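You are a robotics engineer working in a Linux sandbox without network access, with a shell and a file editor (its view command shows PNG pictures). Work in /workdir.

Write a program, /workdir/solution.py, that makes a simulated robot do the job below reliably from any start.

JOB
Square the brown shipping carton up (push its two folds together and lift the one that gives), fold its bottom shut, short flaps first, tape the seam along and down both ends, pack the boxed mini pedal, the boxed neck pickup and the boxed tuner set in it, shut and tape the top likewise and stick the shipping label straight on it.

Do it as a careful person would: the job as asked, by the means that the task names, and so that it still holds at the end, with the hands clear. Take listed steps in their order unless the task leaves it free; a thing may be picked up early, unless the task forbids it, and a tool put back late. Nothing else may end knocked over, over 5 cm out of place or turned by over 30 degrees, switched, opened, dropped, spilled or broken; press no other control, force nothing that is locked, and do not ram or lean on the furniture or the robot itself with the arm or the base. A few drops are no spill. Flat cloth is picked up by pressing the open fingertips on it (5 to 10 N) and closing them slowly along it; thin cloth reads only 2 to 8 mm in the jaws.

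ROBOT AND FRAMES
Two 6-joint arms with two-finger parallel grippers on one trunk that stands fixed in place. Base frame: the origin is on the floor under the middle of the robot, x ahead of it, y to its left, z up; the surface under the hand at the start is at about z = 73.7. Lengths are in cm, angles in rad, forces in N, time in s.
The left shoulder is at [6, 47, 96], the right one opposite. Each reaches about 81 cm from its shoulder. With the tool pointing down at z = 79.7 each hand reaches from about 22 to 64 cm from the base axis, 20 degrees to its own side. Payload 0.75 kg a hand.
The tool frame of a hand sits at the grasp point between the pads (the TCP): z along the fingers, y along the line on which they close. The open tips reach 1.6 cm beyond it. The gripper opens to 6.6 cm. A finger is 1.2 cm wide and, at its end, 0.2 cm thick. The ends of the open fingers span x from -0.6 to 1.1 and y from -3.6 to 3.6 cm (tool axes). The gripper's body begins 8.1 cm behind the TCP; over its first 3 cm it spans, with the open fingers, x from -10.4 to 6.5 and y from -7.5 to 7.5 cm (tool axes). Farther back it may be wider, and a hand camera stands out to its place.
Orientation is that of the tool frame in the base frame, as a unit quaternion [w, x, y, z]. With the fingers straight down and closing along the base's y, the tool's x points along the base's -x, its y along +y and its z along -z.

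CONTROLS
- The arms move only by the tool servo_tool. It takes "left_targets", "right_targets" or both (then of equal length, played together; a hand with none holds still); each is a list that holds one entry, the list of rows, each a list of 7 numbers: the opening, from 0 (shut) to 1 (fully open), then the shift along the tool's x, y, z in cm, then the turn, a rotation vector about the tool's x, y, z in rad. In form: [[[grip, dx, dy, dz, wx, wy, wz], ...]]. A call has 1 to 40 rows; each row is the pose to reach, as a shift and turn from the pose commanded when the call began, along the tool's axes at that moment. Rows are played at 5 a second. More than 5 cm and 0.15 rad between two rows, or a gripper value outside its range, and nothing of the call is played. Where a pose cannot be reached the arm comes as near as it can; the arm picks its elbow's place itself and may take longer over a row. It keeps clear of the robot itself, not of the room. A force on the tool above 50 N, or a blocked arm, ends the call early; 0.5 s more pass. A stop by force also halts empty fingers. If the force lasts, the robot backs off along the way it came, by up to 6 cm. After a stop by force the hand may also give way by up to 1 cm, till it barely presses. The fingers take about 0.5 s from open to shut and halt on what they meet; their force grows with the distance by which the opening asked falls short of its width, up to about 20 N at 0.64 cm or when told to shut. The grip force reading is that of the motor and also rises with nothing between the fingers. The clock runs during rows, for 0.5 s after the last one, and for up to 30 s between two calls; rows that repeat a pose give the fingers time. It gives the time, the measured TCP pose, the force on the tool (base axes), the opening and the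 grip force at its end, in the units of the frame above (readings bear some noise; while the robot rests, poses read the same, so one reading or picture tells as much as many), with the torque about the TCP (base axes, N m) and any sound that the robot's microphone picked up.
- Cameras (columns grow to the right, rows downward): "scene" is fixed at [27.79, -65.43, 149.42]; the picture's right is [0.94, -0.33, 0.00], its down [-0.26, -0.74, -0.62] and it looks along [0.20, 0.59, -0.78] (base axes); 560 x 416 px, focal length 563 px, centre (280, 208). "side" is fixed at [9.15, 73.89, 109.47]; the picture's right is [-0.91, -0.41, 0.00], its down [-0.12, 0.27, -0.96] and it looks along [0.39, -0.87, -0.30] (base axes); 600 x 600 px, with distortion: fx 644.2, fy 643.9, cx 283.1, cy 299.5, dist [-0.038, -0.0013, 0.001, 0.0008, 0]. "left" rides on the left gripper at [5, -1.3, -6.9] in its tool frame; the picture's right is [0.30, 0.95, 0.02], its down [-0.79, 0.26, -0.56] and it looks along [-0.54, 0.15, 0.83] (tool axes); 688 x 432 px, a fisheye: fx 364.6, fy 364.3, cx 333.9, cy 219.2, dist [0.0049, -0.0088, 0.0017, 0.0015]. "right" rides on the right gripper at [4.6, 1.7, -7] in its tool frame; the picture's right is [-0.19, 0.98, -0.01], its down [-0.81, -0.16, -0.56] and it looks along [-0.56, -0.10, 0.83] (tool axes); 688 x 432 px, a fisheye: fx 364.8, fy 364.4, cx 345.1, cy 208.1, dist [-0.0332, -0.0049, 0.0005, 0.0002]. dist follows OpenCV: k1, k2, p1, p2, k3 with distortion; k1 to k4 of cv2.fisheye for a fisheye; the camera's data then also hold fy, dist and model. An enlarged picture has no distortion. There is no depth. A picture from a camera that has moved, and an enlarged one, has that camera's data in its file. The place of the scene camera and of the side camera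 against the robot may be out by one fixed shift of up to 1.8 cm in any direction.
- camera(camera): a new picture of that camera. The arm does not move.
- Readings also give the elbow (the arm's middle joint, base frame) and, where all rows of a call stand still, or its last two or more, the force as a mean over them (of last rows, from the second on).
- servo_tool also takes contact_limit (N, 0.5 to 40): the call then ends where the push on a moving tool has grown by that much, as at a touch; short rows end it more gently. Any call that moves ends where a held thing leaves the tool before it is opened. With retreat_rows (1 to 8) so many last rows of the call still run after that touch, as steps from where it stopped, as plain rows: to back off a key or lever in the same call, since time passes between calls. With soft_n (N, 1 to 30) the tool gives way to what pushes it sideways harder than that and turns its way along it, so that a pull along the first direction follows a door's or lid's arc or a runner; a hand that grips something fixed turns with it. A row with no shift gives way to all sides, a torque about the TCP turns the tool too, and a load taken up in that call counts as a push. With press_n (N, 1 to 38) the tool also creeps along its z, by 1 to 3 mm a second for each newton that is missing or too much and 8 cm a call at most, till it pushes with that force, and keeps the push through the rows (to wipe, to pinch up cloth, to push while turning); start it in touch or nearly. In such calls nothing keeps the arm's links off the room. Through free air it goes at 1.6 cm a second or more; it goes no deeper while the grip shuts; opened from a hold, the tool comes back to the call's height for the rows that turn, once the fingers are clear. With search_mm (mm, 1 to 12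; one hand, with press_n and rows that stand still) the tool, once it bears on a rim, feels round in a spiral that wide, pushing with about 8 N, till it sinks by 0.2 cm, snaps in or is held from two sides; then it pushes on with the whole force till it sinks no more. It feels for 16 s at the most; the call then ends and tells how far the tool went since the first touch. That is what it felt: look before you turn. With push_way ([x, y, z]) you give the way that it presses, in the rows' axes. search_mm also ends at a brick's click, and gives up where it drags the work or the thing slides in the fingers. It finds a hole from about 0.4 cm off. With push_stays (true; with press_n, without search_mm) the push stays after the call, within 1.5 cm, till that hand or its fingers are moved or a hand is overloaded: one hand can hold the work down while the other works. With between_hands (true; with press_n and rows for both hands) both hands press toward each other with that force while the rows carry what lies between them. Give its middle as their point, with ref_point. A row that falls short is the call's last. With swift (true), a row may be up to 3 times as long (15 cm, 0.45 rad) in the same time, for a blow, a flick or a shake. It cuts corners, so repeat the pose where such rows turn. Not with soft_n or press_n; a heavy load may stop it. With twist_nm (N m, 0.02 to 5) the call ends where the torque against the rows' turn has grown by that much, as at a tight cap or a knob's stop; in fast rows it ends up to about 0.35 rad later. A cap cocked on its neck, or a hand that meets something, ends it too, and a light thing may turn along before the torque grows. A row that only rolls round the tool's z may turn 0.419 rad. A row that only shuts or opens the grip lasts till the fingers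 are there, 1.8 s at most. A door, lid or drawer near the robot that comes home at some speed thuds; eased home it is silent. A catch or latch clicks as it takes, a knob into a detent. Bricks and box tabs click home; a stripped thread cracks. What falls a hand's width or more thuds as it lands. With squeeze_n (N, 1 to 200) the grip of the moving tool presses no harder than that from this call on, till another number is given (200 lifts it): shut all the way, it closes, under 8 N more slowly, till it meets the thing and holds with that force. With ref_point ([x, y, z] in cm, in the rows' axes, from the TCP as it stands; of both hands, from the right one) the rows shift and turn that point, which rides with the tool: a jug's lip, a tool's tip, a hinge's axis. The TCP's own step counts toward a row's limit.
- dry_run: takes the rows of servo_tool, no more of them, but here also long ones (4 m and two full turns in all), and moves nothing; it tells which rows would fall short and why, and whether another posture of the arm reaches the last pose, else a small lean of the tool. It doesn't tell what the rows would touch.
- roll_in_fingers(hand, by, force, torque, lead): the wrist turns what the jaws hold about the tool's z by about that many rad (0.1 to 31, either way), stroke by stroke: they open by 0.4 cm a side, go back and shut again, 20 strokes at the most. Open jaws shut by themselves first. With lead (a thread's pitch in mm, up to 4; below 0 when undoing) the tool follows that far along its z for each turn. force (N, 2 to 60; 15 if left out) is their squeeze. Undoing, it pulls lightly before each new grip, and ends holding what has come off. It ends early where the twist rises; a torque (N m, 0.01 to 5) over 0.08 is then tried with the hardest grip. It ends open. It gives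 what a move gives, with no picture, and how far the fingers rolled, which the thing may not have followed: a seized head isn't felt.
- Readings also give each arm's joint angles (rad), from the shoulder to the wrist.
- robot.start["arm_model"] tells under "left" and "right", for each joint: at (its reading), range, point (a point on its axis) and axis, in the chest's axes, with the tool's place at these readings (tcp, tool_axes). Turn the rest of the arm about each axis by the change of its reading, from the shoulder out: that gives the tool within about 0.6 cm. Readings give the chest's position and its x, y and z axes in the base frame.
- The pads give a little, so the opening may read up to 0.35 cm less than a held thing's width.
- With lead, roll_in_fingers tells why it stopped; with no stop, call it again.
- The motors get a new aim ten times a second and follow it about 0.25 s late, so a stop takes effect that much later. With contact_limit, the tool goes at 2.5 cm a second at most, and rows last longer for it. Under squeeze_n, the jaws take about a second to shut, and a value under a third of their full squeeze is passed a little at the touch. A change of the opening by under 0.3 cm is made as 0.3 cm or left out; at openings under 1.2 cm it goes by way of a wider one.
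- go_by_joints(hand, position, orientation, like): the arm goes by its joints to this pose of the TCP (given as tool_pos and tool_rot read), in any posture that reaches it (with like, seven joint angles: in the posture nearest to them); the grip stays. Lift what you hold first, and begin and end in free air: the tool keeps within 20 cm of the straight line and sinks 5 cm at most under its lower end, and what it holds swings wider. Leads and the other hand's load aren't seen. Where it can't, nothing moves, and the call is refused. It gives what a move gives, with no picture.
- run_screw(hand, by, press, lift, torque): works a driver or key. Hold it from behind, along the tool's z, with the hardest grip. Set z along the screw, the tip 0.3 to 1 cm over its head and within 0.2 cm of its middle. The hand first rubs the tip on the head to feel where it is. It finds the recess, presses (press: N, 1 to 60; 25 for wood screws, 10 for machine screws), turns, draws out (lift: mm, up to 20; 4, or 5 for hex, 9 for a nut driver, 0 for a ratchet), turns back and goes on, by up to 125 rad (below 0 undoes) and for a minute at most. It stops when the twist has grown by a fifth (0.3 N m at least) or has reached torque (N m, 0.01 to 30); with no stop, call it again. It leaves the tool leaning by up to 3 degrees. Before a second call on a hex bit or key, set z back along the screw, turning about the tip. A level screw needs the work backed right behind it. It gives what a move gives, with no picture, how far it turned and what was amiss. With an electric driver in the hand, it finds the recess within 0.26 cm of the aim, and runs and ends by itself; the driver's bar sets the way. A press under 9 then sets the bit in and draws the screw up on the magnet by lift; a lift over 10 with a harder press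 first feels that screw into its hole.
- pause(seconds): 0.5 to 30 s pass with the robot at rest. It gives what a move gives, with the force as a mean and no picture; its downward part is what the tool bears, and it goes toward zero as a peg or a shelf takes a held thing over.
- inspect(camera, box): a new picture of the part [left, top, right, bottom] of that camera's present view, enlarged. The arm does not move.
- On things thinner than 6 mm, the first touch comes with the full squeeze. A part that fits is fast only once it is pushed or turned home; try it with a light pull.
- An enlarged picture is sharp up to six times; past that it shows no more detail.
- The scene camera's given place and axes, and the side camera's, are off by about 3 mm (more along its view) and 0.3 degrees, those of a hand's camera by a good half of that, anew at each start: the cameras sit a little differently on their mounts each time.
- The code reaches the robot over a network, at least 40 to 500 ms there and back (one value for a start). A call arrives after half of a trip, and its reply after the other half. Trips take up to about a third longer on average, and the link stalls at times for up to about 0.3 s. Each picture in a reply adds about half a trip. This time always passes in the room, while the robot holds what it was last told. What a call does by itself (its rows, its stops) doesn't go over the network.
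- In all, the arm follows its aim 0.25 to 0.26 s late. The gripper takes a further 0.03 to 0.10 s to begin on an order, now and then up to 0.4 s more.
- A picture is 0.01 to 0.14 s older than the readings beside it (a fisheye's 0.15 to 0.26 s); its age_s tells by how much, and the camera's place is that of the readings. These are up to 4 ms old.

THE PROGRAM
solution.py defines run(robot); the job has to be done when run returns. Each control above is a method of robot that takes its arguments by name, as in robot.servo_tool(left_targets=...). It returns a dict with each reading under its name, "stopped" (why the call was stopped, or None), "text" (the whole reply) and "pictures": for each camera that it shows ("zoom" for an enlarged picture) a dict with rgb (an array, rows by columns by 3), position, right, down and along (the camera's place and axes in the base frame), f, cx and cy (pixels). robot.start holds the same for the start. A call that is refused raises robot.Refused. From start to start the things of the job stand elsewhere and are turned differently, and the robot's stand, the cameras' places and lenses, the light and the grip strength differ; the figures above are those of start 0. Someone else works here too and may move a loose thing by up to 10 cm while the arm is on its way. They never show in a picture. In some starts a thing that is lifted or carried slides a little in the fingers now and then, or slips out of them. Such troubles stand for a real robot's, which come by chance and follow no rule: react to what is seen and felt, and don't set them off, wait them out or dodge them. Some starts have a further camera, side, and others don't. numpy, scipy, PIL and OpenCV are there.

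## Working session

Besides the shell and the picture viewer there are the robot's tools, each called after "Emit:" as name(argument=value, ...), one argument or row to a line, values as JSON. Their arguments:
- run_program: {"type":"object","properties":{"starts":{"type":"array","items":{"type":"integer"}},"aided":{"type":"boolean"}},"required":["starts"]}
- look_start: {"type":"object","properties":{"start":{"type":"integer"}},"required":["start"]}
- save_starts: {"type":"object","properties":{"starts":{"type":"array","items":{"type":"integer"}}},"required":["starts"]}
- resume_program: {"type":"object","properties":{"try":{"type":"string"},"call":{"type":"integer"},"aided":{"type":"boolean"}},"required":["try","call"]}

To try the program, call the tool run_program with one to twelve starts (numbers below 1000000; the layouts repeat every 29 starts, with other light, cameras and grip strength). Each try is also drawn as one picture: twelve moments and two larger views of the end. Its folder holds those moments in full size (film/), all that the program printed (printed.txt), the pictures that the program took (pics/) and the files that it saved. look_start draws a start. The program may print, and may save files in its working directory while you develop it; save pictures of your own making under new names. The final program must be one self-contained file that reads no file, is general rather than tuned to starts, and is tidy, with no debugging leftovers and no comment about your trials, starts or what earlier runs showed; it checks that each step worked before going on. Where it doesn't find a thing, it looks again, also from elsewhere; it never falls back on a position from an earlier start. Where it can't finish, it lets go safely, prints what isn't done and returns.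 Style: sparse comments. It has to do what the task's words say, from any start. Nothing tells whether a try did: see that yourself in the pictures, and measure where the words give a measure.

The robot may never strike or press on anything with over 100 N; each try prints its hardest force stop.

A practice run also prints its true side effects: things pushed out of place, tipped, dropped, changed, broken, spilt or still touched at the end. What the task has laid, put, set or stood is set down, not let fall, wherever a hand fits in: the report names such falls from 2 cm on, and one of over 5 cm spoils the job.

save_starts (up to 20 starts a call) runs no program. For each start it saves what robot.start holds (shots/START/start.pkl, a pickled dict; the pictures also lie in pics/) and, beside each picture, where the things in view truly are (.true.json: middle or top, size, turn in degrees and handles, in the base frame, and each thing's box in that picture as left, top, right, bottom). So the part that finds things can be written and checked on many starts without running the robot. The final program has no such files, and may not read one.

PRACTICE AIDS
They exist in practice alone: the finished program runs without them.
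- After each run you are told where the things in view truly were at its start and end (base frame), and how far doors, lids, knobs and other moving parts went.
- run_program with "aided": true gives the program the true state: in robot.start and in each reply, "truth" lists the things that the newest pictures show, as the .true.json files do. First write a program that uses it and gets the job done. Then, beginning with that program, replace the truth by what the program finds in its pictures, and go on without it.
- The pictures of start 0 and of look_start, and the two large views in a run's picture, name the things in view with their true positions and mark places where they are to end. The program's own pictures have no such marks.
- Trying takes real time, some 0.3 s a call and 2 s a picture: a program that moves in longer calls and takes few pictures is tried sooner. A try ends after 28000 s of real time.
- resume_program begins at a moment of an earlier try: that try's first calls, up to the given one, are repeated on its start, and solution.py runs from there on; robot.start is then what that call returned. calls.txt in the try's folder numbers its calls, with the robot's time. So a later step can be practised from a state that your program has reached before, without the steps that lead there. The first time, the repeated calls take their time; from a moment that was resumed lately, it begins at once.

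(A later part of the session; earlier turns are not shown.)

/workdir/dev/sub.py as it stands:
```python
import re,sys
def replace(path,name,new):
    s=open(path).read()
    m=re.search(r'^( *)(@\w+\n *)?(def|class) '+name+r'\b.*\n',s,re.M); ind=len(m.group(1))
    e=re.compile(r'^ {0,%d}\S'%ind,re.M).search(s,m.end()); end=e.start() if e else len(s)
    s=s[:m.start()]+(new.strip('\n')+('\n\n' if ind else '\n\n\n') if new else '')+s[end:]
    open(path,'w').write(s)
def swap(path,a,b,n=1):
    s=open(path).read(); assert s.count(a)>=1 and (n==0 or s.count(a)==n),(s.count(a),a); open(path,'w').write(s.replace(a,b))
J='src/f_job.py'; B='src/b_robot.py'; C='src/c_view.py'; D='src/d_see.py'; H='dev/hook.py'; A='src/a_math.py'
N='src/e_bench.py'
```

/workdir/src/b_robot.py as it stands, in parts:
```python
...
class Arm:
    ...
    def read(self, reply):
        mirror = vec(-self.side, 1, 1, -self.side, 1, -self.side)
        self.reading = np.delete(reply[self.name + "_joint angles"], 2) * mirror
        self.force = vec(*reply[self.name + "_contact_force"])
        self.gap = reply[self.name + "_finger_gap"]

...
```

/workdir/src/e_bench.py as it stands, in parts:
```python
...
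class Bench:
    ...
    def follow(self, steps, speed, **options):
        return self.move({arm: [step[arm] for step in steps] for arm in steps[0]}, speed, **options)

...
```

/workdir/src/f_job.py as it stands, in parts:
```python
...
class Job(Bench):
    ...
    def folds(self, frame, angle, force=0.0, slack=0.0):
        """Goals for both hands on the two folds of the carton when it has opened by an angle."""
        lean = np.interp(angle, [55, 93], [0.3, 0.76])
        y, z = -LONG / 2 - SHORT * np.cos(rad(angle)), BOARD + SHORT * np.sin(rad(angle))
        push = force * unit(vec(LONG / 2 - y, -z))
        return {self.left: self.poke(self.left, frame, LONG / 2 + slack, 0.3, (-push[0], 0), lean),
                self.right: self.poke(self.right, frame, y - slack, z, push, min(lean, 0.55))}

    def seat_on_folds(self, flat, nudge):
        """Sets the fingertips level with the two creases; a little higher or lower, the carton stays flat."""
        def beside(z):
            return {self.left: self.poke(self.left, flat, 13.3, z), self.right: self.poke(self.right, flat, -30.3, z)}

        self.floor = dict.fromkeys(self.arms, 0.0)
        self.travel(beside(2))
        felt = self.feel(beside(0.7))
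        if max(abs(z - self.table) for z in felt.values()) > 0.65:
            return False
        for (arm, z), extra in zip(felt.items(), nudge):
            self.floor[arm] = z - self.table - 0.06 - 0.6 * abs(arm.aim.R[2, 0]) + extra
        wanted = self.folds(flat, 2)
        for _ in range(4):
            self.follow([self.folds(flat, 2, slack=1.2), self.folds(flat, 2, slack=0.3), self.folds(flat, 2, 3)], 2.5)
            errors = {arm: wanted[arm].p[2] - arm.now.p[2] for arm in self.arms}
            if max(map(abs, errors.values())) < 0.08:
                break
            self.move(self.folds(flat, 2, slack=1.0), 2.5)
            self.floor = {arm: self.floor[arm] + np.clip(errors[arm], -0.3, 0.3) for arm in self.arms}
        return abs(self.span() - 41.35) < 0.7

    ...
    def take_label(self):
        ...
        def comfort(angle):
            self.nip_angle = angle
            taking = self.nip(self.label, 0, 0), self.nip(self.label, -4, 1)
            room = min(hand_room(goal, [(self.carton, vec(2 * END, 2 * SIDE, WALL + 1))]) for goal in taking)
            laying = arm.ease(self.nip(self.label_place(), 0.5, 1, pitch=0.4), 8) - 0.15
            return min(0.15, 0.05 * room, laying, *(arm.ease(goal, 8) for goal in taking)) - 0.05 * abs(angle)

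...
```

```bash
cd /workdir && python3 - <<'E'
exec(open('dev/sub.py').read())
swap(J,"pitch=0.4), 8) - 0.15","pitch=0.4), 8) - 0.1")
swap(J,'''        for _ in range(4):
            self.follow([self.folds(flat, 2, slack=1.2)''','''        for gain in np.linspace(0.8, 0.5, 7):
            self.follow([self.folds(flat, 2, slack=1.2)''')
swap(J,"np.clip(errors[arm], -0.3, 0.3)","np.clip(gain * errors[arm], -0.3, 0.3)")
E
sed -i 's/8) - 0.15/8) - 0.1/' /tmp/a.py; python3 /tmp/a.py | grep -E ' (4|12|17|21|24|25|27) \['; sed -n 400,762p src/f_job.py
```

```text
140s33 4 [60.  8.] 0.23 angle -0.60 [ 3.83  0.35  0.    0.12  2.54 -2.58]
140s46 17 [58. 14.] 0.66 angle -0.80 [ 2.03  0.42  0.45  0.06  2.21 -2.06]
146s70 12 [68. 16.] 0.42 angle -0.30 [3.99 0.22 0.21 0.14 1.85 2.81]
151s24 24 [58.  8.] 0.13 angle -0.65 [ 5.03  0.19  0.02  0.12  2.85 -2.57]
151s50 21 [68. 15.] 0.66 angle -0.60 [ 3.98  0.25  0.07  0.12  1.87 -2.48]
151s53 24 [58.  8.] 0.13 angle -0.65 [ 5.91  0.19  0.04  0.12  2.84 -2.55]
151s54 25 [65. 12.] 0.27 angle -0.30 [2.92 0.25 0.16 0.13 1.99 2.87]
151s56 27 [62. 12.] 0.48 angle -0.65 [ 4.39  0.36  0.03  0.12  2.23 -2.54]
151s82 24 [58.  8.] 0.14 angle -0.60 [ 5.26  0.3   0.    0.12  2.74 -2.58]
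    def carry_carton(self, route, half):
        """Clasps the carton and takes it along a route of frames, midway between the hands, and rolls."""
        self.travel(self.clasp(*route[0], half + 3))
        self.follow([self.clasp(*route[0], half + gap, force) for gap, force in ((0.3, 0), (0, 7))], 6.0)
        for part, speed in ((route[1:-1], 8.0), (route[-1:], 4.0)):
            if abs(self.span() - 2 * half) > 1.2 or not self.follow([self.clasp(*step, half, 7) for step in part], speed):
                raise Failed("the hands did not hold the carton")
        self.move({arm: [Goal(push=NO_PUSH), Goal(arm.aim.p - 3 * arm.aim.R[:, 2])] for arm in self.arms}, 6.0)

    def tumble(self, start, end, half, rolls):
        """Gives the carton a quarter turn just above the bench."""
        route = []
        for u in np.linspace(0, 1, 7):
            height = (vec(start.p[2], end.p[2]) - self.table) @ vec(np.cos(u * PI / 2), np.sin(u * PI / 2))
            frame = self.between(start, end, u)
            route.append((self.spot(frame.p, frame.yaw, height + 1.8), np.interp(u, [0, 1], rolls)))
        self.carry_carton([(start, rolls[0]), *route, (end, rolls[1])], half)

    def stand_up(self):
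        """Stands the lying tube on its top flaps."""
        self.tumble(self.spot(self.carton.p, self.carton.yaw, SIDE + 2),
                    self.spot(self.HOME + (2, 0), 0, FLAP + WALL / 2), END, (0, PI / 2))
        self.carton, self.posture, self.flaps = self.spot(self.HOME, -PI / 2), INVERTED, OPEN

    def quarter_turn(self):
        """Turns the carton from its top flaps onto an end, or from there onto its taped bottom."""
        if self.posture == INVERTED:
            self.tumble(self.spot(self.carton.p, self.carton.yaw, 15.7), self.spot(self.HOME - (4.2, 0), 0, END),
                        SIDE, (PI / 2, 0))
            self.carton, self.posture, self.flaps = self.spot(self.HOME - (7.5, 0)), ON_END, OPEN
        else:
            self.tumble(self.spot(self.carton.at(9.45, 0, 0), self.carton.yaw, 14), self.spot(self.HOME - (3, 0), 0, 9.45),
                        SIDE, (PI / 2, 0))
            self.carton, self.posture = self.spot(self.HOME), UPRIGHT

    def turn_over(self):
        def upright():
            self.see_carton((INVERTED, SHUT, 0), (ON_END, OPEN, 0), (UPRIGHT, OPEN, 0))
            return self.posture == UPRIGHT

        self.achieve(self.quarter_turn, upright, tries=5)

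    def swivel(self, target):
        """Pinches the upright long flap on the right and slides the carton to the target."""
        def pinch(u, rise, grip):
            frame = self.between(start, target, u)
            return Goal(frame.at(0, y, self.rim + rise), frame.R @ DOWN, grip, NO_PUSH)

        start, y = self.carton, -hinged(SIDE - BOARD / 2, np.clip(self.flaps[3], -20, 20), 6, 0)[0]
        self.travel({self.right: pinch(0, 12.5, 0.8)})
        self.move({self.right: pinch(0, 5.5, 0.8)}, 8.0)
        self.move({self.right: Goal(grip=0.0)}, hold=3, squeeze_n=200)
        self.move({self.right: [pinch(u, 5.7, 0.0) for u in np.linspace(0, 1, 13)]}, 8.0)
        self.let_go(self.right, 7.5, 0.6)
        self.carton = target

    def slide(self, target):
        """Sets the open hands round two opposite corners of the carton and slides it to the target."""
        def fork(u, gap):
            frame = self.between(start, target, u)
            return self.both(lambda s: tip_at(frame.world(s * corner * vec(END + gap, SIDE + gap, 0) + height * UP),
                                              frame.R @ pointing(np.arctan2(*-s * corner[1::-1]), 0.5), 0.7))

        start, height = self.carton, min(self.rim - 1.7, FLAP + 1.7)
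        corner = max((vec(x, y, 0) for x, y in product((-1, 1), repeat=2)),
                     key=lambda corner: self.between(start, target, 0.5).R @ corner @ (-1, 2, 0))
        self.travel(fork(0, 1.5))
        self.follow([fork(0, -1), *(fork(u, -1.9) for u in np.linspace(0, 1, 6)), fork(1, 1.5)], 6.0)
        self.carton = target

    def position(self, xy, yaw, tolerance=1.5):
        """Brings the standing carton near a place; it trails the hands, so they aim a little beyond."""
        def miss():
            return max(norm(self.carton.p - target.p), 14 * abs(wrap(self.carton.yaw - yaw)))

        def shift():
            corners_in_reach = self.posture == UPRIGHT and max(abs(wrap(vec(yaw, self.carton.yaw) - self.TAPING_YAW))) < 0.6
            aim = self.between(self.carton, target, 1 + 0.5 / miss())
            (self.slide if corners_in_reach or self.flaps[3] > 20 else self.swivel)(aim)

        def near():
            self.see_carton((self.posture, self.flaps, yaw))
            return miss() < tolerance + leeway.pop()

        target, leeway = self.spot(xy, yaw), [1.2, 0.6, 0.3, 0]
        if miss() > tolerance:
            self.achieve(shift, near, len(leeway))

    # ------------------------------------------------------------ flaps

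    def crease(self, bend, angles, last):
        """Leads the hands through the angles, each pushing as hard as its flap needs; gives those that got through."""
        forces = dict.fromkeys(bend(0), 3.5)
        self.travel(bend(0, off=4))
        self.follow([bend(0), bend(2, 2)], 6.0)
        for goals in (bend(angle, 1.0) for angle in angles):
            for _ in range(4):
                self.move({arm: goals[arm]._replace(push=force * goals[arm].push) for arm, force in forces.items()}, 6.0)
                behind = {arm: arm.lag @ goals[arm].push for arm in forces}
                forces = {arm: np.clip(force + 1.3 * behind[arm], 1.5, 9) for arm, force in forces.items()}
                if max(behind.values()) < 0.6:
                    break
            forces = {arm: force for arm, force in forces.items() if behind[arm] < 0.6}
            if not forces:
                return []
        self.move({arm: bend(*last)[arm] for arm in forces}, 6.0, hold=25)
        return list(forces)

    def fold_short_flaps(self):
        """Bends the short flaps far past level, since they spring back; square fingertips keep the carton square."""
        top = self.spot(self.carton.p, self.carton.yaw + PI / 2, self.rim - BOARD)

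        def bend(angle, force=0.0, off=0.0):
            y, z = hinged(END - BOARD / 2 + off, angle, 6.3, np.interp(angle, [60, 90], [0.2, 0.5]))
            tilt = np.interp(angle, [0, 60, 125, 160], [PI / 2, 0.52, 0.5, 0.25])
            return self.both(lambda s: tip_at(top.at(0, s * y, z), top.R @ pointing(-s * PI / 2, tilt), 0.9,
                                              -force * top.R @ vec(0, s * np.cos(rad(angle)), np.sin(rad(angle)))))

        through = self.crease(bend, (15, 30, 45, 60, 78, 95, 110, 125, 140), (155, 4))
        if through:
            self.move({arm: [bend(angle)[arm] for angle in (140, 125, 105, 85)] for arm in through}, 10.0)
        self.follow([bend(60), bend(30, off=2)], 10.0)

    def bend_long_flaps(self, folding, backing=()):
        """Some hands fold the long flaps on their sides, while others back the wall, so that the carton does not slide."""
        def touch(side, angle, radius, force, off):
            y, z = hinged(SIDE - BOARD / 2 + off, angle, radius, np.interp(angle, [0, 90], [0.5, 0.9]))
            return tip_at(self.top.at(0, side * y, z - BOARD), self.top.R @ pointing(-side * PI / 2, 1.1), 0.5,
                          -force * self.top.R @ vec(0, side * np.cos(rad(angle)), np.sin(rad(angle))))

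        def bend(angle, force=0.0, off=0.0):
            return {**{arm: touch(arm.side, angle, 6, force, off) for arm in folding},
                    **{arm: touch(arm.side, 0, -1.5, force, off) for arm in backing}}

        self.crease(bend, (15, 30, 45, 60, 75), (88, 4.5))
        self.move({arm: arm.now.above(self.top.p[2] + FLAP + 2) for arm in bend(0)}, 10.0)

    def tuck(self):
        """Folds the left flap while the right hand, astride its own, backs the wall and holds a high short flap down."""
        def astride(y, z):
            x = np.copysign(6.5, self.flaps[2] - self.flaps[0])
            return tip_at(self.top.at(x, y - SIDE, z), self.top.R @ DOWN, 0.55)

        self.travel({self.right: astride(0.7, FLAP + 2)})
        self.move({self.right: [astride(0.7, 3), astride(1.3, 2), astride(1.3, -1.1)]}, 6.0)
        self.bend_long_flaps([self.left])
        self.move({self.right: [astride(0.3, 1.5), astride(0.3, FLAP + 2)]}, 8.0)
        self.see_carton((self.posture, FOLDED, self.carton.yaw))

    def fold_long_flaps(self):
        if self.posture == UPRIGHT and min(self.flaps[::2]) < 84.5 and max(self.flaps[1::2]) < 20:
            self.tuck()
        self.bend_long_flaps(self.arms, [arm for arm in self.arms if arm.side * (self.flaps[1] - self.flaps[3]) > 20])

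    def fold_shut(self):
        def short_flaps_down():
            self.see_carton((self.posture, HALF_SHUT, -PI / 2))
            less, more = sorted(self.flaps[::2])
            return less > 80 or (self.posture == UPRIGHT and less > 55 and more > 84)

        def long_flaps_down():
            self.see_carton((self.posture, FOLDED, self.carton.yaw))
            return min(self.flaps[1::2]) > enough.pop()

        def fold():
            if max(self.flaps[1::2]) < 20:
                self.position(self.HOME, -PI / 2, 6)
                self.achieve(self.fold_short_flaps, short_flaps_down)
            self.position(self.HOME, self.TAPING_YAW)
            self.fold_long_flaps()

        enough = [33, 39, 42]
        self.achieve(fold, long_flaps_down, len(enough))

    # ------------------------------------------------------------ tape

    def gun_goal(self, attitude):
        """The goal for an attitude of the gun: its handle's place, its heading and its dip."""
        x, y, z, heading, dip = attitude
        R = Rz(heading) @ Ry(dip)
        return self.holding(Frame(vec(x, y, self.table + z) - R @ HANDLE, R), self.held_gun)

    def gun_route(self):
        """From where the gun lies to where it hangs; it is nose-heavy, so its nose stays low till it is steep."""
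        def eased(attitude):
            goals = [self.gun_goal(attitude - vec(0, 0, 0, 0, less)) for less in np.arange(0, 0.8, 0.05)]
            return max(goals, key=lambda goal: min(0.15, self.right.ease(goal, 3)))

        x, y, _ = self.gun.world(HANDLE)
        rising = [(x, y, z, self.gun.yaw, dip) for z, dip in ((7, 0.33), (11, 0.55), (14.6, 0.8), (17.2, 1.05))]
        swinging = np.linspace((x, y, 23, self.gun.yaw, 1.05), CARRIED, 7)
        return [eased(attitude) for attitude in (*rising, *swinging)]

    def grip_gun(self):
        """Takes the handle as deep as the bench lets the fingers go, so that the gun twists little between them."""
        def grasp(height):
            return tip_at(self.gun.world(HANDLE + (0.45, 0, height - 1.8)), self.gun.R @ pointing(0, 0.22), 0.7)

        arm = self.right
        self.see_gun()
        gun = self.confirm("tape gun", arm, grasp(7), GUN_SHAPE, self.gun)
        self.gun, trim = self.spot(gun.p, gun.yaw, 3.05), arm.lag * (1, 1, 0)
        self.move({arm: grasp(1.3).shifted(trim)}, 6.0)
        rise = self.feel({arm: grasp(0.7).shifted(trim)}, 2.8)[arm] - self.table - 0.25
        if rise > 1.3:
            raise Failed("a finger landed on the tape gun")
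        self.gun = self.spot(gun.p, gun.yaw, 3.05 + rise)
        self.move({arm: [grasp(0.15).shifted(trim), Goal(grip=0.0)]}, 2.0, hold=4, squeeze_n=200)
        if abs(arm.gap - 1.8) > 0.7:
            self.let_go(arm, 8)
            raise Failed("the fingers missed the tape gun's handle")
        self.held_gun = Frame(np.zeros(3), Ry(0.33)).then(arm.now.frame.relative(self.gun))
        arm.weight, arm.balance, arm.origin = 4.0, vec(-8, 0, 1), grasp(0.2)
        arm.load = self.held_gun.world(GUN_SHAPE.lines[:, 0])

    def take_gun(self):
        """Lifts the gun by its handle, about which it may swing down a little."""
        arm, self.trim = self.right, np.zeros(3)
        self.grip_gun()
        self.move({arm: self.gun_route()}, 10.0)
        if arm.gap < 1:
            raise Failed("the tape gun slipped out of the fingers")
        self.travel({arm: self.rolling(6, 9, 0)})
        self.see_held_gun(self.gun_views())
        shallow, twisted = self.held_gun.local(PAD)[2] > -1.3, self.held_gun.R[1, 1] < np.cos(0.2)
        if shallow or twisted or arm.ease(self.rolling(END + 2, 1.5, 0)) < -0.1:
            raise Failed("the tape gun has slid in the fingers")

    def put_gun_back(self):
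        arm = self.right
        self.unflip(arm, self.gun_goal(CARRIED + (0, 0, self.rim - 7, 0, 0)))
        self.move({arm: [goal.shifted(2.7 * UP) for goal in self.gun_route()[::-1]]}, 10.0)
        self.move({arm: Goal(*arm.origin.frame)}, 6.0)
        self.let_go(arm, 10, 0.8)

    def gun_views(self, from_above=False):
        target = self.right.now.frame.then(self.held_gun).at(9, -3, 0)
        return [self.glance({self.left: gaze(target, self.left.bearing(target) + turn, tilt, 33)})[0]
                for turn, tilt in [(-0.65, 1.2), (0.1, 0.9)] + from_above * [(-0.65, 0.55)]]

    def see_held_gun(self, views):
        arm = self.right
        self.held_gun = self.see_held("tape gun", arm, views, GUN_SHAPE, self.held_gun, 0.08)
        arm.contact, arm.balance = self.held_gun.world(ROLLER), self.held_gun.at(2, 0, 0)

    @property
    def top(self):
        return self.spot(self.carton.p, self.carton.yaw, self.rim + BOARD)

    def rolling(self, x, z, lean, force=(0, 0), sway=0.0):
        """The goal that has the gun's roller at x and z in the plane of the seam."""
        top = self.top
        R = top.R @ Rx(-sway) @ Ry(-lean) @ HANGING
        return self.holding(Frame(top.world(self.trim + (x, 0, z)) - R @ ROLLER, R), self.held_gun,
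                            top.R @ vec(force[0], 0, force[1]))

    def roll(self, *steps, speed=4.0):
        """Leads the roller through the steps and trims away what the arm gives; tells where the roller seems to be."""
        arm, (x, z, *_), self.body.heard = self.right, steps[-1], ""
        if not self.move({arm: [self.rolling(*step) for step in steps]}, speed):
            raise Failed("the tape gun was held up")
        place = self.top.local(arm.now.frame.world(arm.contact))
        self.trim = np.clip(self.trim + 0.6 * ((x, 0, z) - place), -1.5, 1.5) * (0, 1, z < 0)
        return place

    def land(self, x, z, lean, force):
        self.trim = np.zeros(3)
        return self.roll((x, z, lean), (x, z, lean, force))

    def hold_carton(self, x, y, azimuth, tilt, grip):
        R = self.top.R @ pointing(azimuth, tilt)
        self.travel({self.left: tip_at(self.top.at(x, y, 7), R, grip)})
        self.move({self.left: [tip_at(self.top.at(x, y, z), R, grip, -force * UP)
                               for z, force in ((1.0, 4), (0.8 * np.sin(tilt), 12))]}, 5.0)

    def release_carton(self):
        self.move({self.left: [Goal(self.left.aim.p + self.top.R @ way, push=NO_PUSH) for way in ((0, 0, 3), (0, 8, 7))]}, 10.0)

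    def take_bearings(self, past_end):
        """The gun has play between the fingers; the left hand looks where it now is, and takes hold again."""
        self.release_carton()
        views = self.gun_views(from_above=past_end)
        self.see_held_gun(views)
        self.track_shut_carton(views)
        self.hold_carton(2, 0 if past_end else 4.5, -1.0, 0.55, 0.6)

    def flip_wrist(self, x):
        """Leans the gun on through the pose in which the wrist is straight, with the roller just above the seam."""
        def crook(angles):
            q = arm.solve(*self.rolling(x, z, angles[0], sway=angles[1]).frame)
            return q[4] * vec(np.cos(q[3]), np.sin(q[3]))

        arm, z = self.right, ROLLER_RADIUS + 0.7
        lean, sway = least_squares(crook, [0.25, 0.0]).x
        self.roll((x, z, lean - 0.3), (x, z, lean - 0.25, (0, 0), sway), (x, z, lean - 0.15, (0, 0), sway))
        self.body.sweep(arm, arm.solve(*self.rolling(x, z, lean + 0.15, sway=sway).frame, bend=-1))
        self.roll((x, z, lean + 0.25, (0, 0), sway), (x, z, 0.6))

    def tape_far_end(self):
        """Presses the roller low on the far wall till tape is heard to leave the roll, and takes it up to the edge."""
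        wall = END + ROLLER_RADIUS
        self.hold_carton(-3, 0, -0.3, 0.6, 1.0)
        self.track_shut_carton([self.look(self.left)])
        self.roll((END, 3.5, 0), (wall + 1.5, 1.5, 0), (wall + 1, -5.2, -0.1), speed=8.0)
        self.roll((wall - 0.3, -5.2, -0.1))
        for force in (4.5, 6, 7.5):
            self.roll((wall - 2.4, -3.7, -0.1, (-force, 0)))
            if "rip" in self.body.heard:
                break
        for z in (-2.5, -0.8):
            self.roll((wall - 2.4, z, -0.1, (-force - 0.7, 1)))
        self.roll((wall - 0.5, -0.8, -0.1))

    def mount_top(self):
        """Draws the strip over the far edge; if the gun has twisted, its roller sinks past the edge or catches on it."""
        r = ROLLER_RADIUS
        for x in END - vec(2.8, 4.2):
            self.roll((END + 0.8, r + 1.3, -0.1), (x, r + 1.3, -0.1))
            if self.land(x, r, -0.1, (0, -8))[2] > r - 0.8 and self.roll((x - 2.5, r, 0, (-1, -8)))[0] < x - 1:
                return
            self.roll((x + 2, r + 0.7, -0.1))
        raise Failed("the tape gun's roller did not get onto the top")

    def tape_seam(self):
        """Rolls along the seam; where no tape is heard to leave the roll, the gun has swung aside."""
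        r = ROLLER_RADIUS
        self.roll((3.2, r, 0, (-1, -8)))
        self.hold_carton(6, 5, -1.3, 1.1, 0.4)
        for x in (-1, -7):
            self.roll((x, r, 0, (-1, -8)))
        self.flip_wrist(-7)
        for force in (6, 5, 8):
            self.take_bearings(past_end=False)
            self.roll((-6, r + 0.7, 0.6))
            self.land(-6, r, 0.6, (0, -force))
            self.roll((0.9 - END, r, 0.6, (-0.5, -force)))
            if "rip" in self.body.heard:
                return
            self.roll((0.9 - END, r + 1.5, 0.6), (-7, r + 1, 0.6))

    def tape_near_end(self):
        """Takes the strip over the edge and down the near wall; a first touch takes up the gun's play."""
        r, wall = ROLLER_RADIUS, END + ROLLER_RADIUS
        self.roll((0.9 - END, r + 1, 0.6), (-END, r + 1, 1.1), (-wall - 0.7, r, 1.1), (-wall - 0.7, -0.6, 1.1))
        self.roll((1.5 - wall, -0.6, 1.1, (3.5, 0)))
        for force in (4.5, 5.5, 6.5):
            self.roll((0.5 - wall, -0.6, 1.1))
            self.take_bearings(past_end=True)
            self.roll((-wall - 0.5, -0.5, 1.1))
            self.land(1 - wall, -0.5, 1.1, (force, 0))
            for z in (-2.2, -4.3):
                self.roll((1 - wall, z, 1.1, (force, -1)))
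            if "rip" in self.body.heard:
                return

    def cut_tape(self):
        """Tilts the gun till its blade snaps the strip."""
        wall = END + ROLLER_RADIUS
        for lean in (0.9, 0.8, 0.7, 0.6):
            self.roll((0.5 - wall, -4.2, lean, (6, 0)))
            if "snap" in self.body.heard and "rip" not in self.body.heard:
                break
        self.roll((-wall - 1, -3.5, 0.8), (-wall - 2, 4, 0.8))
```

```bash
cd /workdir && cat src/c_view.py src/d_see.py
```

```text
# ---------------------------------------------------------------- pictures and calibration

class View:
    """One picture with the place and the lens of its camera."""

    TINTS = {"orange": (23, 12, 0.55), "red": (0, 16, 0.5), "blue": (218, 25, 0.2), "green": (120, 34, 0.14)}

    def __init__(self, picture, arm):
        self.rgb, self.arm, self.maps = picture["rgb"], arm, {}
        u, _, vt = np.linalg.svd(np.array([picture["right"], picture["down"], picture["along"]], float).T)
        self.told = np.array(picture["position"], float), u @ vt
        self.focal = vec(picture["f"], picture.get("fy", picture["f"]))
        self.centre = vec(picture["cx"], picture["cy"]) - 0.5
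        self.fisheye = np.array(picture["dist"], float) if picture.get("model") == "fisheye" else None
        if arm:
            self.reading, self.gap = arm.reading.copy(), arm.gap

    def place(self, scene_error):
        p, R = self.told
        error = scene_error
        if self.arm:
            told_p, told_R = self.arm.links(self.reading)[2:]
            true_p, true_R = self.arm.pose(self.reading + self.arm.offset)
            p, R, error = true_p + true_R @ told_R.T @ (p - told_p), true_R @ told_R.T @ R, self.arm.mount
        self.p, self.R = p + R @ error[:3], R @ rot(error[3:])

    def stretch(self, angle):
        k, a2 = self.fisheye, angle * angle
        return 1 + a2 * (k[0] + a2 * (k[1] + a2 * (k[2] + a2 * k[3])))

    def project(self, points):
        d = (points - self.p) @ self.R
        if self.fisheye is None:
            scale = 1 / np.maximum(d[..., 2], 1e-3)
        else:
            r = np.hypot(d[..., 0], d[..., 1]) + 1e-9
            angle = np.minimum(np.arctan2(r, d[..., 2]), 1.5)
            scale = angle * self.stretch(angle) / r
        return d[..., :2] * scale[..., None] * self.focal + self.centre

    def rays(self, pixels):
        xy = (pixels - self.centre) / self.focal
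        r = norm(xy) + 1e-9
        angle = np.arctan(r)
        if self.fisheye is not None:
            for _ in range(10):
                angle = r / self.stretch(angle)
        return np.concatenate([xy * (np.sin(angle) / r)[..., None], np.cos(angle)[..., None]], -1) @ self.R.T

    def shows(self, points):
        """Which points lie in the picture and are not behind the camera's own fingers."""
        pixels, (height, width) = self.project(points), self.rgb.shape[:2]
        inside = (pixels > 3).all(-1) & (pixels < [width - 4, height - 4]).all(-1)
        if not self.arm:
            return inside
        tool = Frame(*self.arm.pose(self.reading + self.arm.offset))
        eye, way, face = tool.local(self.p), (points - self.p) @ tool.R, vec(1, 0, -0.37)
        share = (-1.2 - eye @ face) / np.minimum(way @ face, -1e-6)
        y, z = eye[1] + share * way[..., 1], eye[2] + share * way[..., 2]
        return inside & (norm(pixels - self.centre) < 340) & ((share > 1) | (z > 1.9) | (abs(y) < self.gap / 2 - 0.7))

    def sample(self, points, image=None):
        """The picture's values at a grid of points in the room, and which of them it shows."""
        pixels = self.project(points).astype(np.float32)
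        return cv2.remap(self.rgb if image is None else image, pixels, None, cv2.INTER_LINEAR), self.shows(points)

    def balanced(self):
        return cv2.GaussianBlur(np.float32(self.rgb / self.arm.white), (0, 0), 0.7)

    def only(self, tint):
        """A copy that shows just the filled outlines of what has that colour."""
        hue, saturation, value = cv2.split(cv2.cvtColor(self.balanced(), cv2.COLOR_RGB2HSV))
        middle, spread, least = self.TINTS[tint]
        mask = (abs(wrap(hue - middle, 360)) < spread) & (saturation > least) & (value > 0.09)
        mask = cv2.morphologyEx(np.uint8(mask), cv2.MORPH_OPEN, np.ones((3, 3)))
        view = copy(self)
        view.rgb, view.maps = np.full_like(self.rgb, 100), {}
        for blob in cv2.findContours(cv2.morphologyEx(mask, cv2.MORPH_CLOSE, np.ones((9, 9))),
                                     cv2.RETR_EXTERNAL, cv2.CHAIN_APPROX_SIMPLE)[0]:
            cv2.fillConvexPoly(view.rgb, cv2.convexHull(blob), (200, 200, 200))
        return view

    def edges(self, octave):
        """For twelve directions, how much more edge there is than round about, in an octave of the pyramid."""
        if not self.maps:
            image = cv2.GaussianBlur(np.log(self.rgb + np.float32(14)), (0, 0), 0.8)
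            image = 2.5 * image - 1.5 * image.mean(2, keepdims=True)
            gx, gy = cv2.Sobel(image, -1, 1, 0) / 8, cv2.Sobel(image, -1, 0, 1) / 8
            cos, sin = (gx * gx - gy * gy).mean(2), 2 * (gx * gy).mean(2)
            size, across = np.hypot(cos, sin)**0.5, np.arctan2(sin, cos) / 2
            rows, columns = np.indices(size.shape, np.float32)
            beside = [cv2.remap(size, columns + s * np.cos(across), rows + s * np.sin(across), cv2.INTER_LINEAR)
                      for s in (1, -1)]
            crest = np.nonzero(size >= np.maximum(*beside))
            strength, ridges = 1 / (1 + (0.03 / (size[crest] + 1e-6))**2), []
            for direction in np.linspace(0, PI, 13):
                layer = np.zeros_like(size)
                layer[crest] = strength * np.exp(-(wrap(across[crest] + PI / 2 - direction, PI) / 0.28)**2)
                for k in range(5):
                    ridge = cv2.GaussianBlur(layer, (0, 0), 1.1) - cv2.blur(layer, (13, 13))
                    ridges.append(np.int8(np.clip(360 * 2**k * ridge, -20, 100)))
                    layer = cv2.pyrDown(layer)
            self.maps = {k: np.dstack(ridges[k::5]) for k in range(5)}
        return self.maps[octave]


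def white_point(views):
    pixels = np.concatenate([view.rgb[::3, ::3].reshape(-1, 3) for view in views])
    return pixels[pixels.min(1) >= np.percentile(pixels.min(1), 99.7)].mean(0)


def level_grid(xs, ys, z):
    x, y = np.meshgrid(xs, ys, indexing="ij")
    return np.stack([x, y, np.full_like(x, z)], -1)


def features(view, z):
    """The clearest marks on the bench as a picture shows it from above: their places and their codes."""
    sift, found = cv2.SIFT_create(1800, contrastThreshold=0.015), []
    for y in range(-56, 70, 28):
        grid = level_grid(np.arange(18, 85, 0.1), np.arange(y - 16, y + 16, 0.1), z)
        grey, shown = view.sample(grid, cv2.cvtColor(view.rgb, cv2.COLOR_RGB2GRAY))
        keys, codes = sift.detectAndCompute(grey, np.uint8(shown & (abs(grid[..., 1] - y) < 14)))
        found += [(key.response, grid[0, 0] + 0.1 * vec(*key.pt[::-1], 0), codes[k]) for k, key in enumerate(keys)]
    found = sorted(found, key=lambda mark: -mark[0])[:1800]
    return np.reshape([mark[1] for mark in found], (-1, 3)), np.array([mark[2] for mark in found])


def matched_rays(views, z):
    """Pairs of rays from different pictures to the same feature of the bench."""
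    found, pairs = [], []
    for view in views:
        places, codes = features(view, z)
        found.append((places, codes, unit(places - view.p) @ view.R))
    for i, (places_i, codes_i, rays_i) in enumerate(found):
        for j, (places_j, codes_j, rays_j) in enumerate(found[:i]):
            if min(len(places_i), len(places_j)) < 10 or norm(views[i].p - views[j].p) < 4:
                continue
            good = [a for a, b in cv2.BFMatcher().knnMatch(codes_i, codes_j, 2)
                    if a.distance < 0.72 * b.distance and norm(places_i[a.queryIdx] - places_j[a.trainIdx]) < 12]
            if len(good) > 5:
                pairs += [(i, j, rays_i[m.queryIdx], rays_j[m.trainIdx]) for m in good[::1 + len(good) // 80]]
    return pairs


def calibrate(body, views, z):
    """Bundle adjustment for the joints' offsets and the cameras' true places; gives the share of rays that meet."""
    pairs = matched_rays(views, z)
    if len(pairs) < 200:
        return 0.0
    first, second, rays_a, rays_b = map(np.array, zip(*pairs))
    arm_spread = [0.012, 0.008, 0.008, 0.05, 0.04, 0.04] + [0.8] * 3 + [0.12] * 3 + [0.002] * 3
    spread = np.r_[arm_spread * 2, [1.0] * 3, [0.004] * 3, ([0.04] * 3 + [0.002] * 3) * len(views)]

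    def cameras(x):
        for arm, e in zip(body.arms, x[:30].reshape(2, 15)):
            arm.q = arm.q + e[:6] - arm.offset
            arm.offset, arm.shift, arm.mount = e[:6], e[6:9], e[9:]
        body.scene_error = x[30:36]
        for view, e in zip(views, x[36:].reshape(-1, 6)):
            view.place(body.scene_error)
            if view.arm:
                view.p, view.R = view.p + e[:3], rot(e[3:]) @ view.R
        return np.array([v.p for v in views]), np.array([v.R for v in views])

    def misses(a, b, base):
        return (np.cross(a, b) * base).sum(1) / np.hypot(norm(np.cross(a, base)), norm(np.cross(b, base))) / 0.002

    def tool_errors():
        usual = [arm.solve(vec(40, 12 * arm.side, 85), DOWN) for arm in body.arms]
        return sum(arm.pose(q)[0] - arm.links(q - arm.offset)[2] for arm, q in zip(body.arms, usual)) / 0.2

    x, index = np.zeros(len(spread)), np.arange(len(first))[:, None]
    for turn in range(18):
        ps, Rs = cameras(x)
        anchor = tool_errors()
        chain, anchor_slope = np.eye(6 * len(views), len(x), 36), np.zeros((3, len(x)))
        chain[np.repeat([v.arm is None for v in views], 6)] = 0
        for k in range(36):
            moved_p, moved_R = cameras(x + 1e-5 * np.eye(len(x))[k])
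            chain[:, k] = np.c_[moved_p - ps, rotvec(moved_R @ Rs.transpose(0, 2, 1))].ravel() / 1e-5
            anchor_slope[:, k] = (tool_errors() - anchor) / 1e-5
        a, b = np.einsum("nij,nj->ni", Rs[first], rays_a), np.einsum("nij,nj->ni", Rs[second], rays_b)
        base = ps[first] - ps[second]
        miss, slope = misses(a, b, base), np.zeros((len(a), len(views), 6))
        for k, e in enumerate(1e-5 * np.eye(3)):
            shifted = misses(a, b, base + e) - miss
            slope[index, np.c_[first, second], k] = np.c_[shifted, -shifted]
            slope[index, np.c_[first, second], k + 3] = np.c_[misses(a + np.cross(e, a), b, base) - miss,
                                                              misses(a, b + np.cross(e, b), base) - miss]
        slope = slope.reshape(len(a), -1) @ chain / 1e-5
        weight = (1 + (miss / max(1.5, 30 * 0.7**turn))**2)**-2
        x = x - np.linalg.solve((slope.T * weight) @ slope + anchor_slope.T @ anchor_slope + np.diag(spread**-2.0),
                                slope.T @ (weight * miss) + anchor_slope.T @ anchor + x / spread**2)
    cameras(x)
    return np.mean(np.abs(miss) < 1.5)


# ---------------------------------------------------------------- shapes and how they are found

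LONG, SHORT, WALL, FLAP, BOARD = 24.0, 17.0, 10.1, 8.55, 0.36
END, SIDE = LONG / 2 + BOARD, SHORT / 2 + BOARD
BOXES = {"mini pedal": vec(10.8, 5.5, 4.2), "neck pickup": vec(10.0, 5.2, 3.6), "tuner set": vec(11.2, 5.0, 3.8)}
BOX_TINTS = {"mini pedal": "orange", "neck pickup": "blue", "tuner set": "green"}
LABEL, FEEDER = vec(11.4, 7.6, 0), vec(10.6, 12, 7.5)
ROLL, ROLLER, ROLLER_RADIUS, HANDLE = vec(3.6, 0.86), vec(14.0, -5.22, 0), 1.25, vec(-5.3, -1.87, -1.0)


class Shape(namedtuple("Shape", "lines panels")):
    """Edges, each with its two ends, and the parallelograms that can hide them, each with its four corners."""

    def placed(self, frame):
        return Shape(frame.world(self.lines), frame.world(self.panels))

    def points(self, slide=0.0):
        shares = (np.arange(10) + 0.5 + slide)[:, None, None] / 10
        return (self.lines[:, 0] + shares * (self.lines[:, 1] - self.lines[:, 0])).reshape(-1, 3)

    def hides(self, points, eye):
        corner, a, b = self.panels[:, 0], self.panels[:, 1] - self.panels[:, 0], self.panels[:, 3] - self.panels[:, 0]
        axes = np.linalg.inv(np.stack([a, b, np.cross(a, b)], 1))
        start, end = (eye - corner)[:, None] @ axes, (points + 0.4 * unit(eye - points) - corner[:, None]) @ axes
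        share = start[..., 2:] / (start[..., 2:] - end[..., 2:] + 1e-12)
        crossing = np.concatenate([(start + share * (end - start))[..., :2], share], -1)
        return ((crossing > 0) & (crossing < 1)).all(-1).any(0)


def ring(corners):
    return np.stack([corners, np.roll(corners, -1, -2)], -2).reshape(-1, 2, 3)


def bare(lines):
    return Shape(np.array(lines, float), np.zeros((0, 4, 3)))


def panelled(*panels):
    return Shape(ring(np.array(panels, float)), np.array(panels, float))


def rectangle(x0, x1, y0, y1, z=0.0):
    return np.array([(x1, y0, z), (x1, y1, z), (x0, y1, z), (x0, y0, z)], float)


def circle(x, y, z, radius, sides=14):
    return np.array([vec(x, y, z) + Rz(a) @ X * radius * (1 + 3.3 / sides**2) for a in np.arange(sides) * 2 * PI / sides])


def sides(foot, height):
    return [(a, b, b + height * UP, a + height * UP) for a, b in ring(foot)]


def block(foot, height):
    return panelled(foot, foot + height * UP, *sides(foot, height))


def joined(*shapes):
    return Shape(*map(np.concatenate, zip(*shapes)))


def box_shape(size):
    return block(rectangle(-0.5, 0.5, -0.5, 0.5, -0.5) * size, size[2])


def carton_shape(rim, skew, flaps):
    """Walls up to the rim, and flaps folded in by so many degrees: the far, the left, the near and the right one."""
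    foot = rectangle(0.08 - END, END - 0.08, 0.08 - SIDE, SIDE - 0.08)
    foot = foot * (1, np.cos(skew), 0) + np.outer(foot[:, 1], X) * np.sin(skew)
    walls, leaves = [], []
    for (a, b), hinge, angle in zip(ring(foot), (rim - BOARD, rim) * 2, rad(flaps)):
        c, d, along = b + hinge * UP, a + hinge * UP, unit(b - a)
        flap = FLAP * np.cos(angle) * UP + (FLAP + BOARD / 2) * np.sin(angle) * vec(-along[1], along[0], 0)
        walls.append((a, b, c, d))
        leaves.append((d + 0.3 * along, c - 0.3 * along, c - 0.3 * along + flap, d + 0.3 * along + flap))
    return panelled(*walls, *leaves)


def gun_shape():
    plate = np.c_[[(-4, -3.4), (-4, 2.35), (6.6, 2.35), (14.2, -4.5), (13.6, -5.35)], [-2.95] * 5]
    strip = sides(vec((8.3, 3.45, -2.4), (12.85, -5.5, -2.4)), 4.8)[0]
    rims = [circle(*ROLL, z, radius) for z in (-2.4, 2.4) for radius in (5.42, 3.7)]
    lines = [ring(corners) for corners in rims + [plate, circle(*ROLLER[:2], 2.55, ROLLER_RADIUS, 6)]]
    panels = ([(a, b, c, a + c - b) for a, b, c in (plate[:3], plate[2:])] + [rectangle(-2, 9, -4, 0, -2.95)]
              + sides(circle(*ROLL, -2.4, 5.1), 4.8) + [circle(*ROLL, z, 5, 12)[k::3] for k in range(3) for z in (-2.4, 2.4)])
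    return joined(Shape(np.concatenate(lines), np.array(panels)), panelled(strip),
                  block(rectangle(-15.25, -2.4, -2.8, -0.95, -1.8), 3.15))


def drooping_label():
    left, right = (vec(*[(x, y, -0.02 * max(x + 4.5, 0)**2) for x in np.linspace(-5.7, 5.7, 4)]) for y in (3.8, -3.8))
    return bare(ring(np.r_[left, right[::-1]]))


class Posture(namedtuple("Posture", "rim shift turn")):
    """How the erected carton rests on the bench."""

    def shape(self, frame, skew, flaps):
        return carton_shape(self.rim, skew, flaps).placed(frame.then(Frame(vec(*self.shift), rot(self.turn))))


LYING = Posture(FLAP + WALL, (-FLAP - WALL / 2, 0, SIDE), (2 * PI / 27**0.5,) * 3)
INVERTED = Posture(FLAP + WALL, (0, 0, 0), (0, 0, 0))
ON_END = Posture(WALL + 0.24, (0, 0, END), (0, PI / 2, 0))
UPRIGHT = Posture(WALL + 0.24, (0, 0, 0), (0, 0, 0))
OPEN, HALF_SHUT, FOLDED, SHUT = (0, 0, 0, 0), (90, 0, 90, 0), (90, 49, 90, 49), (90, 90, 90, 90)

GUN_SHAPE = gun_shape()
FLAT_SHAPE = panelled(*[[(13.6, -5.1, 1.3), (13.6, y, z), (-13.6, y, z), (-13.6, -5.1, 1.3)]
                        for y, z in ((-29.15, 1.15), (12.15, 0.55))])
EDGE_SHAPE = bare([[(0, y, 0), (0, y + 20, 0)] for y in range(-50, 50, 20)])
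LABEL_SHAPE = panelled(rectangle(-0.5, 0.5, -0.5, 0.5) * LABEL)
FEEDER_SHAPE = joined(LABEL_SHAPE, block(rectangle(-2.1, 8.5, -6, 6, -0.1), -FEEDER[2]))


def matcher(views, shape, blur):
    """A function that tells how well the shape's points, moved a little, lie on edges in the pictures."""
    points, ahead, terms = shape.points(), shape.points(0.1), []
    stride = np.clip(0.25 * blur // norm(ahead - points), 1, 10)
    used = np.flatnonzero(np.arange(len(points)) // len(shape.lines) % stride == stride // 2)
    for view in views:
        seen = used[view.shows(points[used]) & ~shape.hides(points[used], view.p)]
        if len(seen):
            along = 10 * stride[seen, None] * (view.project(ahead[seen]) - view.project(points[seen]))
            octave = int(np.clip(np.log2(blur * view.focal[0] / norm(points[seen] - view.p).mean()), 0, 4))
            terms.append((view, seen, octave, np.arctan2(along[:, 1], along[:, 0]) % PI * 12 / PI, norm(along)))
    total = 100 * (60 + sum(term[-1].sum() for term in terms))

    def score(moved):
        gathered = np.zeros(moved.shape[:-2])
        for view, seen, octave, direction, length in terms:
            pixels = view.project(moved[..., seen, :]) / 2**octave
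            where = np.broadcast_arrays(pixels[..., 1], pixels[..., 0], direction)
            gathered = gathered + map_coordinates(view.edges(octave), where, float, order=1) @ length
        return gathered / total

    return score


def support(views, shape, blur=0.2):
    return matcher(views, shape, blur)(shape.points())


def evidence(views, shape):
    """The support of a shape, which counts for less if no picture shows most of it."""
    return support(views, shape) * min(1, max(view.shows(shape.points()).mean() for view in views) / 0.6)


def refine(views, model, start, spread, blurs=(0.8, 0.4, 0.2, 0.1)):
    """Moves the model's values, each of which may be out by about its spread, till its edges fit best."""
    x, spread = np.zeros(len(start)), vec(*spread)
    for blur in blurs:
        score = matcher(views, model(start + x * spread), blur)
        x = blur * minimize(lambda u: 0.003 * blur**2 * u @ u - score(model(start + blur * u * spread).points()),
                            x / blur, method="L-BFGS-B", bounds=[(u - 2.5, u + 2.5) for u in x / blur],
                            options={"eps": 0.03, "maxiter": 12, "maxls": 5, "ftol": 1e-4}).x
    return start + x * spread


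def locate(views, model, starts, spread, reach, rate=evidence):
    """Slides the model by its first two values from each start; gives the best fit and its support."""
    def square(steps):
        return level_grid(steps, steps, 0.0).reshape(-1, 3)[:, :2]

    half = reach / np.ceil(reach / 6.5)
    shifts, slides, found = square(np.arange(-half, half + 0.4, 0.8)), np.eye(len(spread))[:2], []
    for start in [s + tile @ slides for tile in square(np.arange(half - reach, reach, 2 * half)) for s in starts]:
        shape = model(start)
        ways = np.array([model(start + slide).lines[0, 0] - shape.lines[0, 0] for slide in slides])
        scores = matcher(views, shape, 0.9)(shape.points() + (shifts @ ways)[:, None])
        found.append((scores.max(), start + shifts[scores.argmax()] @ slides))
    found.sort(key=lambda entry: -entry[0])
    fits = [refine(views, model, values, spread) for _, values in found[:3] + [(0, starts[len(starts) // 2])]]
    return max(((values, rate(views, model(values))) for values in fits), key=lambda fit: fit[1])


def patches(views, z):
    """Where, at a height, most of the one-colour pictures show that colour."""
    grid = level_grid(np.arange(16, 82, 0.5), np.arange(-70, 62, 0.5), z)
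    samples = [view.sample(grid, view.rgb[..., 0]) for view in views]
    votes = sum((image > 150) & shown for image, shown in samples) / (1.0 + sum(shown for _, shown in samples))
    votes = cv2.GaussianBlur(votes, (0, 0), 4) - cv2.GaussianBlur(votes, (0, 0), 12)
    places = []
    while len(places) < 4 and votes.max() > 0.08:
        places.append(grid[np.unravel_index(votes.argmax(), votes.shape)])
        votes[norm(grid - places[-1]) < 8] = 0
    return places


Sighting = namedtuple("Sighting", "support frame details", defaults=(0.0, None, None))


def best(sightings):
    return max(sightings, key=lambda sighting: sighting.support, default=Sighting())


def level(values):
    return Frame(values[:3], Rz(values[3]))


def find(views, shape, near, reach, turn, slack=0.3, hints=()):
    """A rigid, level shape within a reach and a turn of a frame; slack is how far its height may be out."""
    def model(values):
        return shape.placed(level(values))

    step = 1.1 / norm(shape.lines[..., :2]).mean()
    starts = [np.r_[near.p, near.yaw + angle] for angle in np.arange(-turn, turn + step, step)]
    values, hinted = locate([*views, *hints], model, starts, (1, 1, slack, step), reach)
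    values = refine(views, model, values, (1, 1, slack, step), (0.2, 0.1))
    return Sighting(min(evidence(views, model(values)), 1.3 * hinted), level(values))


def track(views, shape, frame, blurs=(0.4, 0.2, 0.1)):
    """A rigid, level shape that is still about where it was."""
    frame = level(refine(views, lambda values: shape.placed(level(values)), np.r_[frame.p, frame.yaw],
                         (0.7, 0.7, 0.3, 0.06), blurs))
    return Sighting(support(views, shape.placed(frame)), frame)


def find_tinted(views, shape, tint, z, reach, turn, slack):
    hints = [view.only(tint) for view in views]
    return best(find(views, shape, Frame(p, np.eye(3)), reach, turn, slack, hints) for p in patches(hints, z))


def find_box(views, name, table, slack=0.3):
    """A box on its broad or on its narrow side; the details are its size as it lies."""
    found = [find_tinted(views, box_shape(size), BOX_TINTS[name], table + size[2] / 2, 3.2, PI / 2, slack)
             ._replace(details=size) for size in (BOXES[name], BOXES[name][[0, 2, 1]])]
    return found[int(found[1].support > 1.3 * found[0].support)]


def find_gun(views, table, slack=0.3):
    return find_tinted(views, GUN_SHAPE, "red", table + 3, 6.4, PI, slack)


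def find_held(views, shape, tool, held, play):
    """A thing between the pads, where it can slide and pivot; gives its frame in the tool's axes."""
    def shifted(values):
        return Frame(values[[0, 2, 1]], rot(values[3:])).then(held)

    values, fit = locate(views, lambda values: shape.placed(tool.then(shifted(values))),
                         [vec(0, 0, 0, 0, pitch, 0) for pitch in np.arange(-0.42, 0.43, 0.07)],
                         (1, 1, 8 * play, play, 0.1, play), 2.4, support)
    return Sighting(fit, shifted(values))


def find_carton(views, posture, flaps, near, reach):
    """The erected carton in one posture; the details are that, its skew and the angles of its flaps."""
    def model(values, lines=slice(None)):
        shape = posture.shape(level(np.insert(values, 2, near.p[2])), values[3], np.r_[values[4:], flaps][:4])
        return shape._replace(lines=shape.lines[lines])

    spread = (1, 1, 0.08, 0.08)
    starts = [vec(*near.p[:2], near.yaw + angle, 0) for angle in np.arange(-1.5, 1.6, 0.1)]
    values = locate(views, model, starts, spread, reach)[0]
    values = np.r_[refine(views, lambda v: model(v, slice(16)), values, spread, (0.4, 0.2)), flaps]
    if min(flaps) < 90:
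        for k in (1, 3, 0, 2):
            tried = [np.r_[values[:4 + k], angle, values[5 + k:]] for angle in np.arange(-40, 120, 2.5)]
            values = max(tried, key=lambda v: support(views, model(v, slice(17 + 4 * k, 20 + 4 * k)), 0.3)
                         - abs(v[4 + k] - flaps[k]) / 1000)
        values = refine(views, model, values, spread + (7,) * 4, (0.2, 0.1))
    return Sighting(evidence(views, model(values)), level(np.insert(values, 2, near.p[2])), (posture, values[3], values[4:]))


def tape_along(view, frame, line):
    """Where tape, which is more orange than the card, lies along a line: one row for each of some sideways shifts."""
    def contrast(shift):
        left, middle, right = (warmth[:, abs(across - shift - y) < half].mean(1) for y, half in ((4, 0.7), (0, 1.3), (-4, 0.7)))
        return middle - np.maximum(left, right)

    across = np.arange(-7.5, 7.55, 0.1)
    warmth = np.log(view.sample(frame.world(line[:, None] + across[:, None] * Y))[0] + 8.0) @ (1, 0, -1)
    return np.array([contrast(shift) > 0.1 for shift in np.linspace(-2.8, 2.8, 9)])


def tape_covers(views, top):
    """Whether each part of the seam shows tape in two pictures at least."""
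    return sum(tape_along(view, top, np.linspace(-11 * X, 11 * X, 45)).any(0) for view in views).min() >= 2


def tape_leg(view, edge):
    """How far the tape reaches down an end wall from the middle of its edge."""
    return 1 + 0.1 * tape_along(view, edge, np.linspace(-UP, -6.9 * UP, 60)).cumprod(1).sum(1).max()


def clutter(views, table):
    """Points on the left where the pictures do not show bare bench."""
    grid = level_grid(np.arange(16, 66, 0.125), np.arange(6, 60, 0.125), table + 0.2)
    samples = [view.sample(grid, np.log(view.balanced() + 0.03)) for view in views]
    usual = np.median(np.concatenate([image[shown & (grid[..., 0] > 32)] for image, shown in samples]), 0)
    votes = 0
    for image, shown in samples:
        change = cv2.blur(image, (3, 3)) - usual
        light = change.mean(2)
        thin = cv2.morphologyEx(light, cv2.MORPH_BLACKHAT, np.ones((11, 11)))
        odd = (change.std(2) > 0.13) | (light < -0.7) | (thin > 0.25)
        votes = votes + shown * (cv2.dilate(np.uint8(odd), np.ones((5, 5))) - 0.55)
    return grid[::4, ::4][votes[::4, ::4] >= 0]
```

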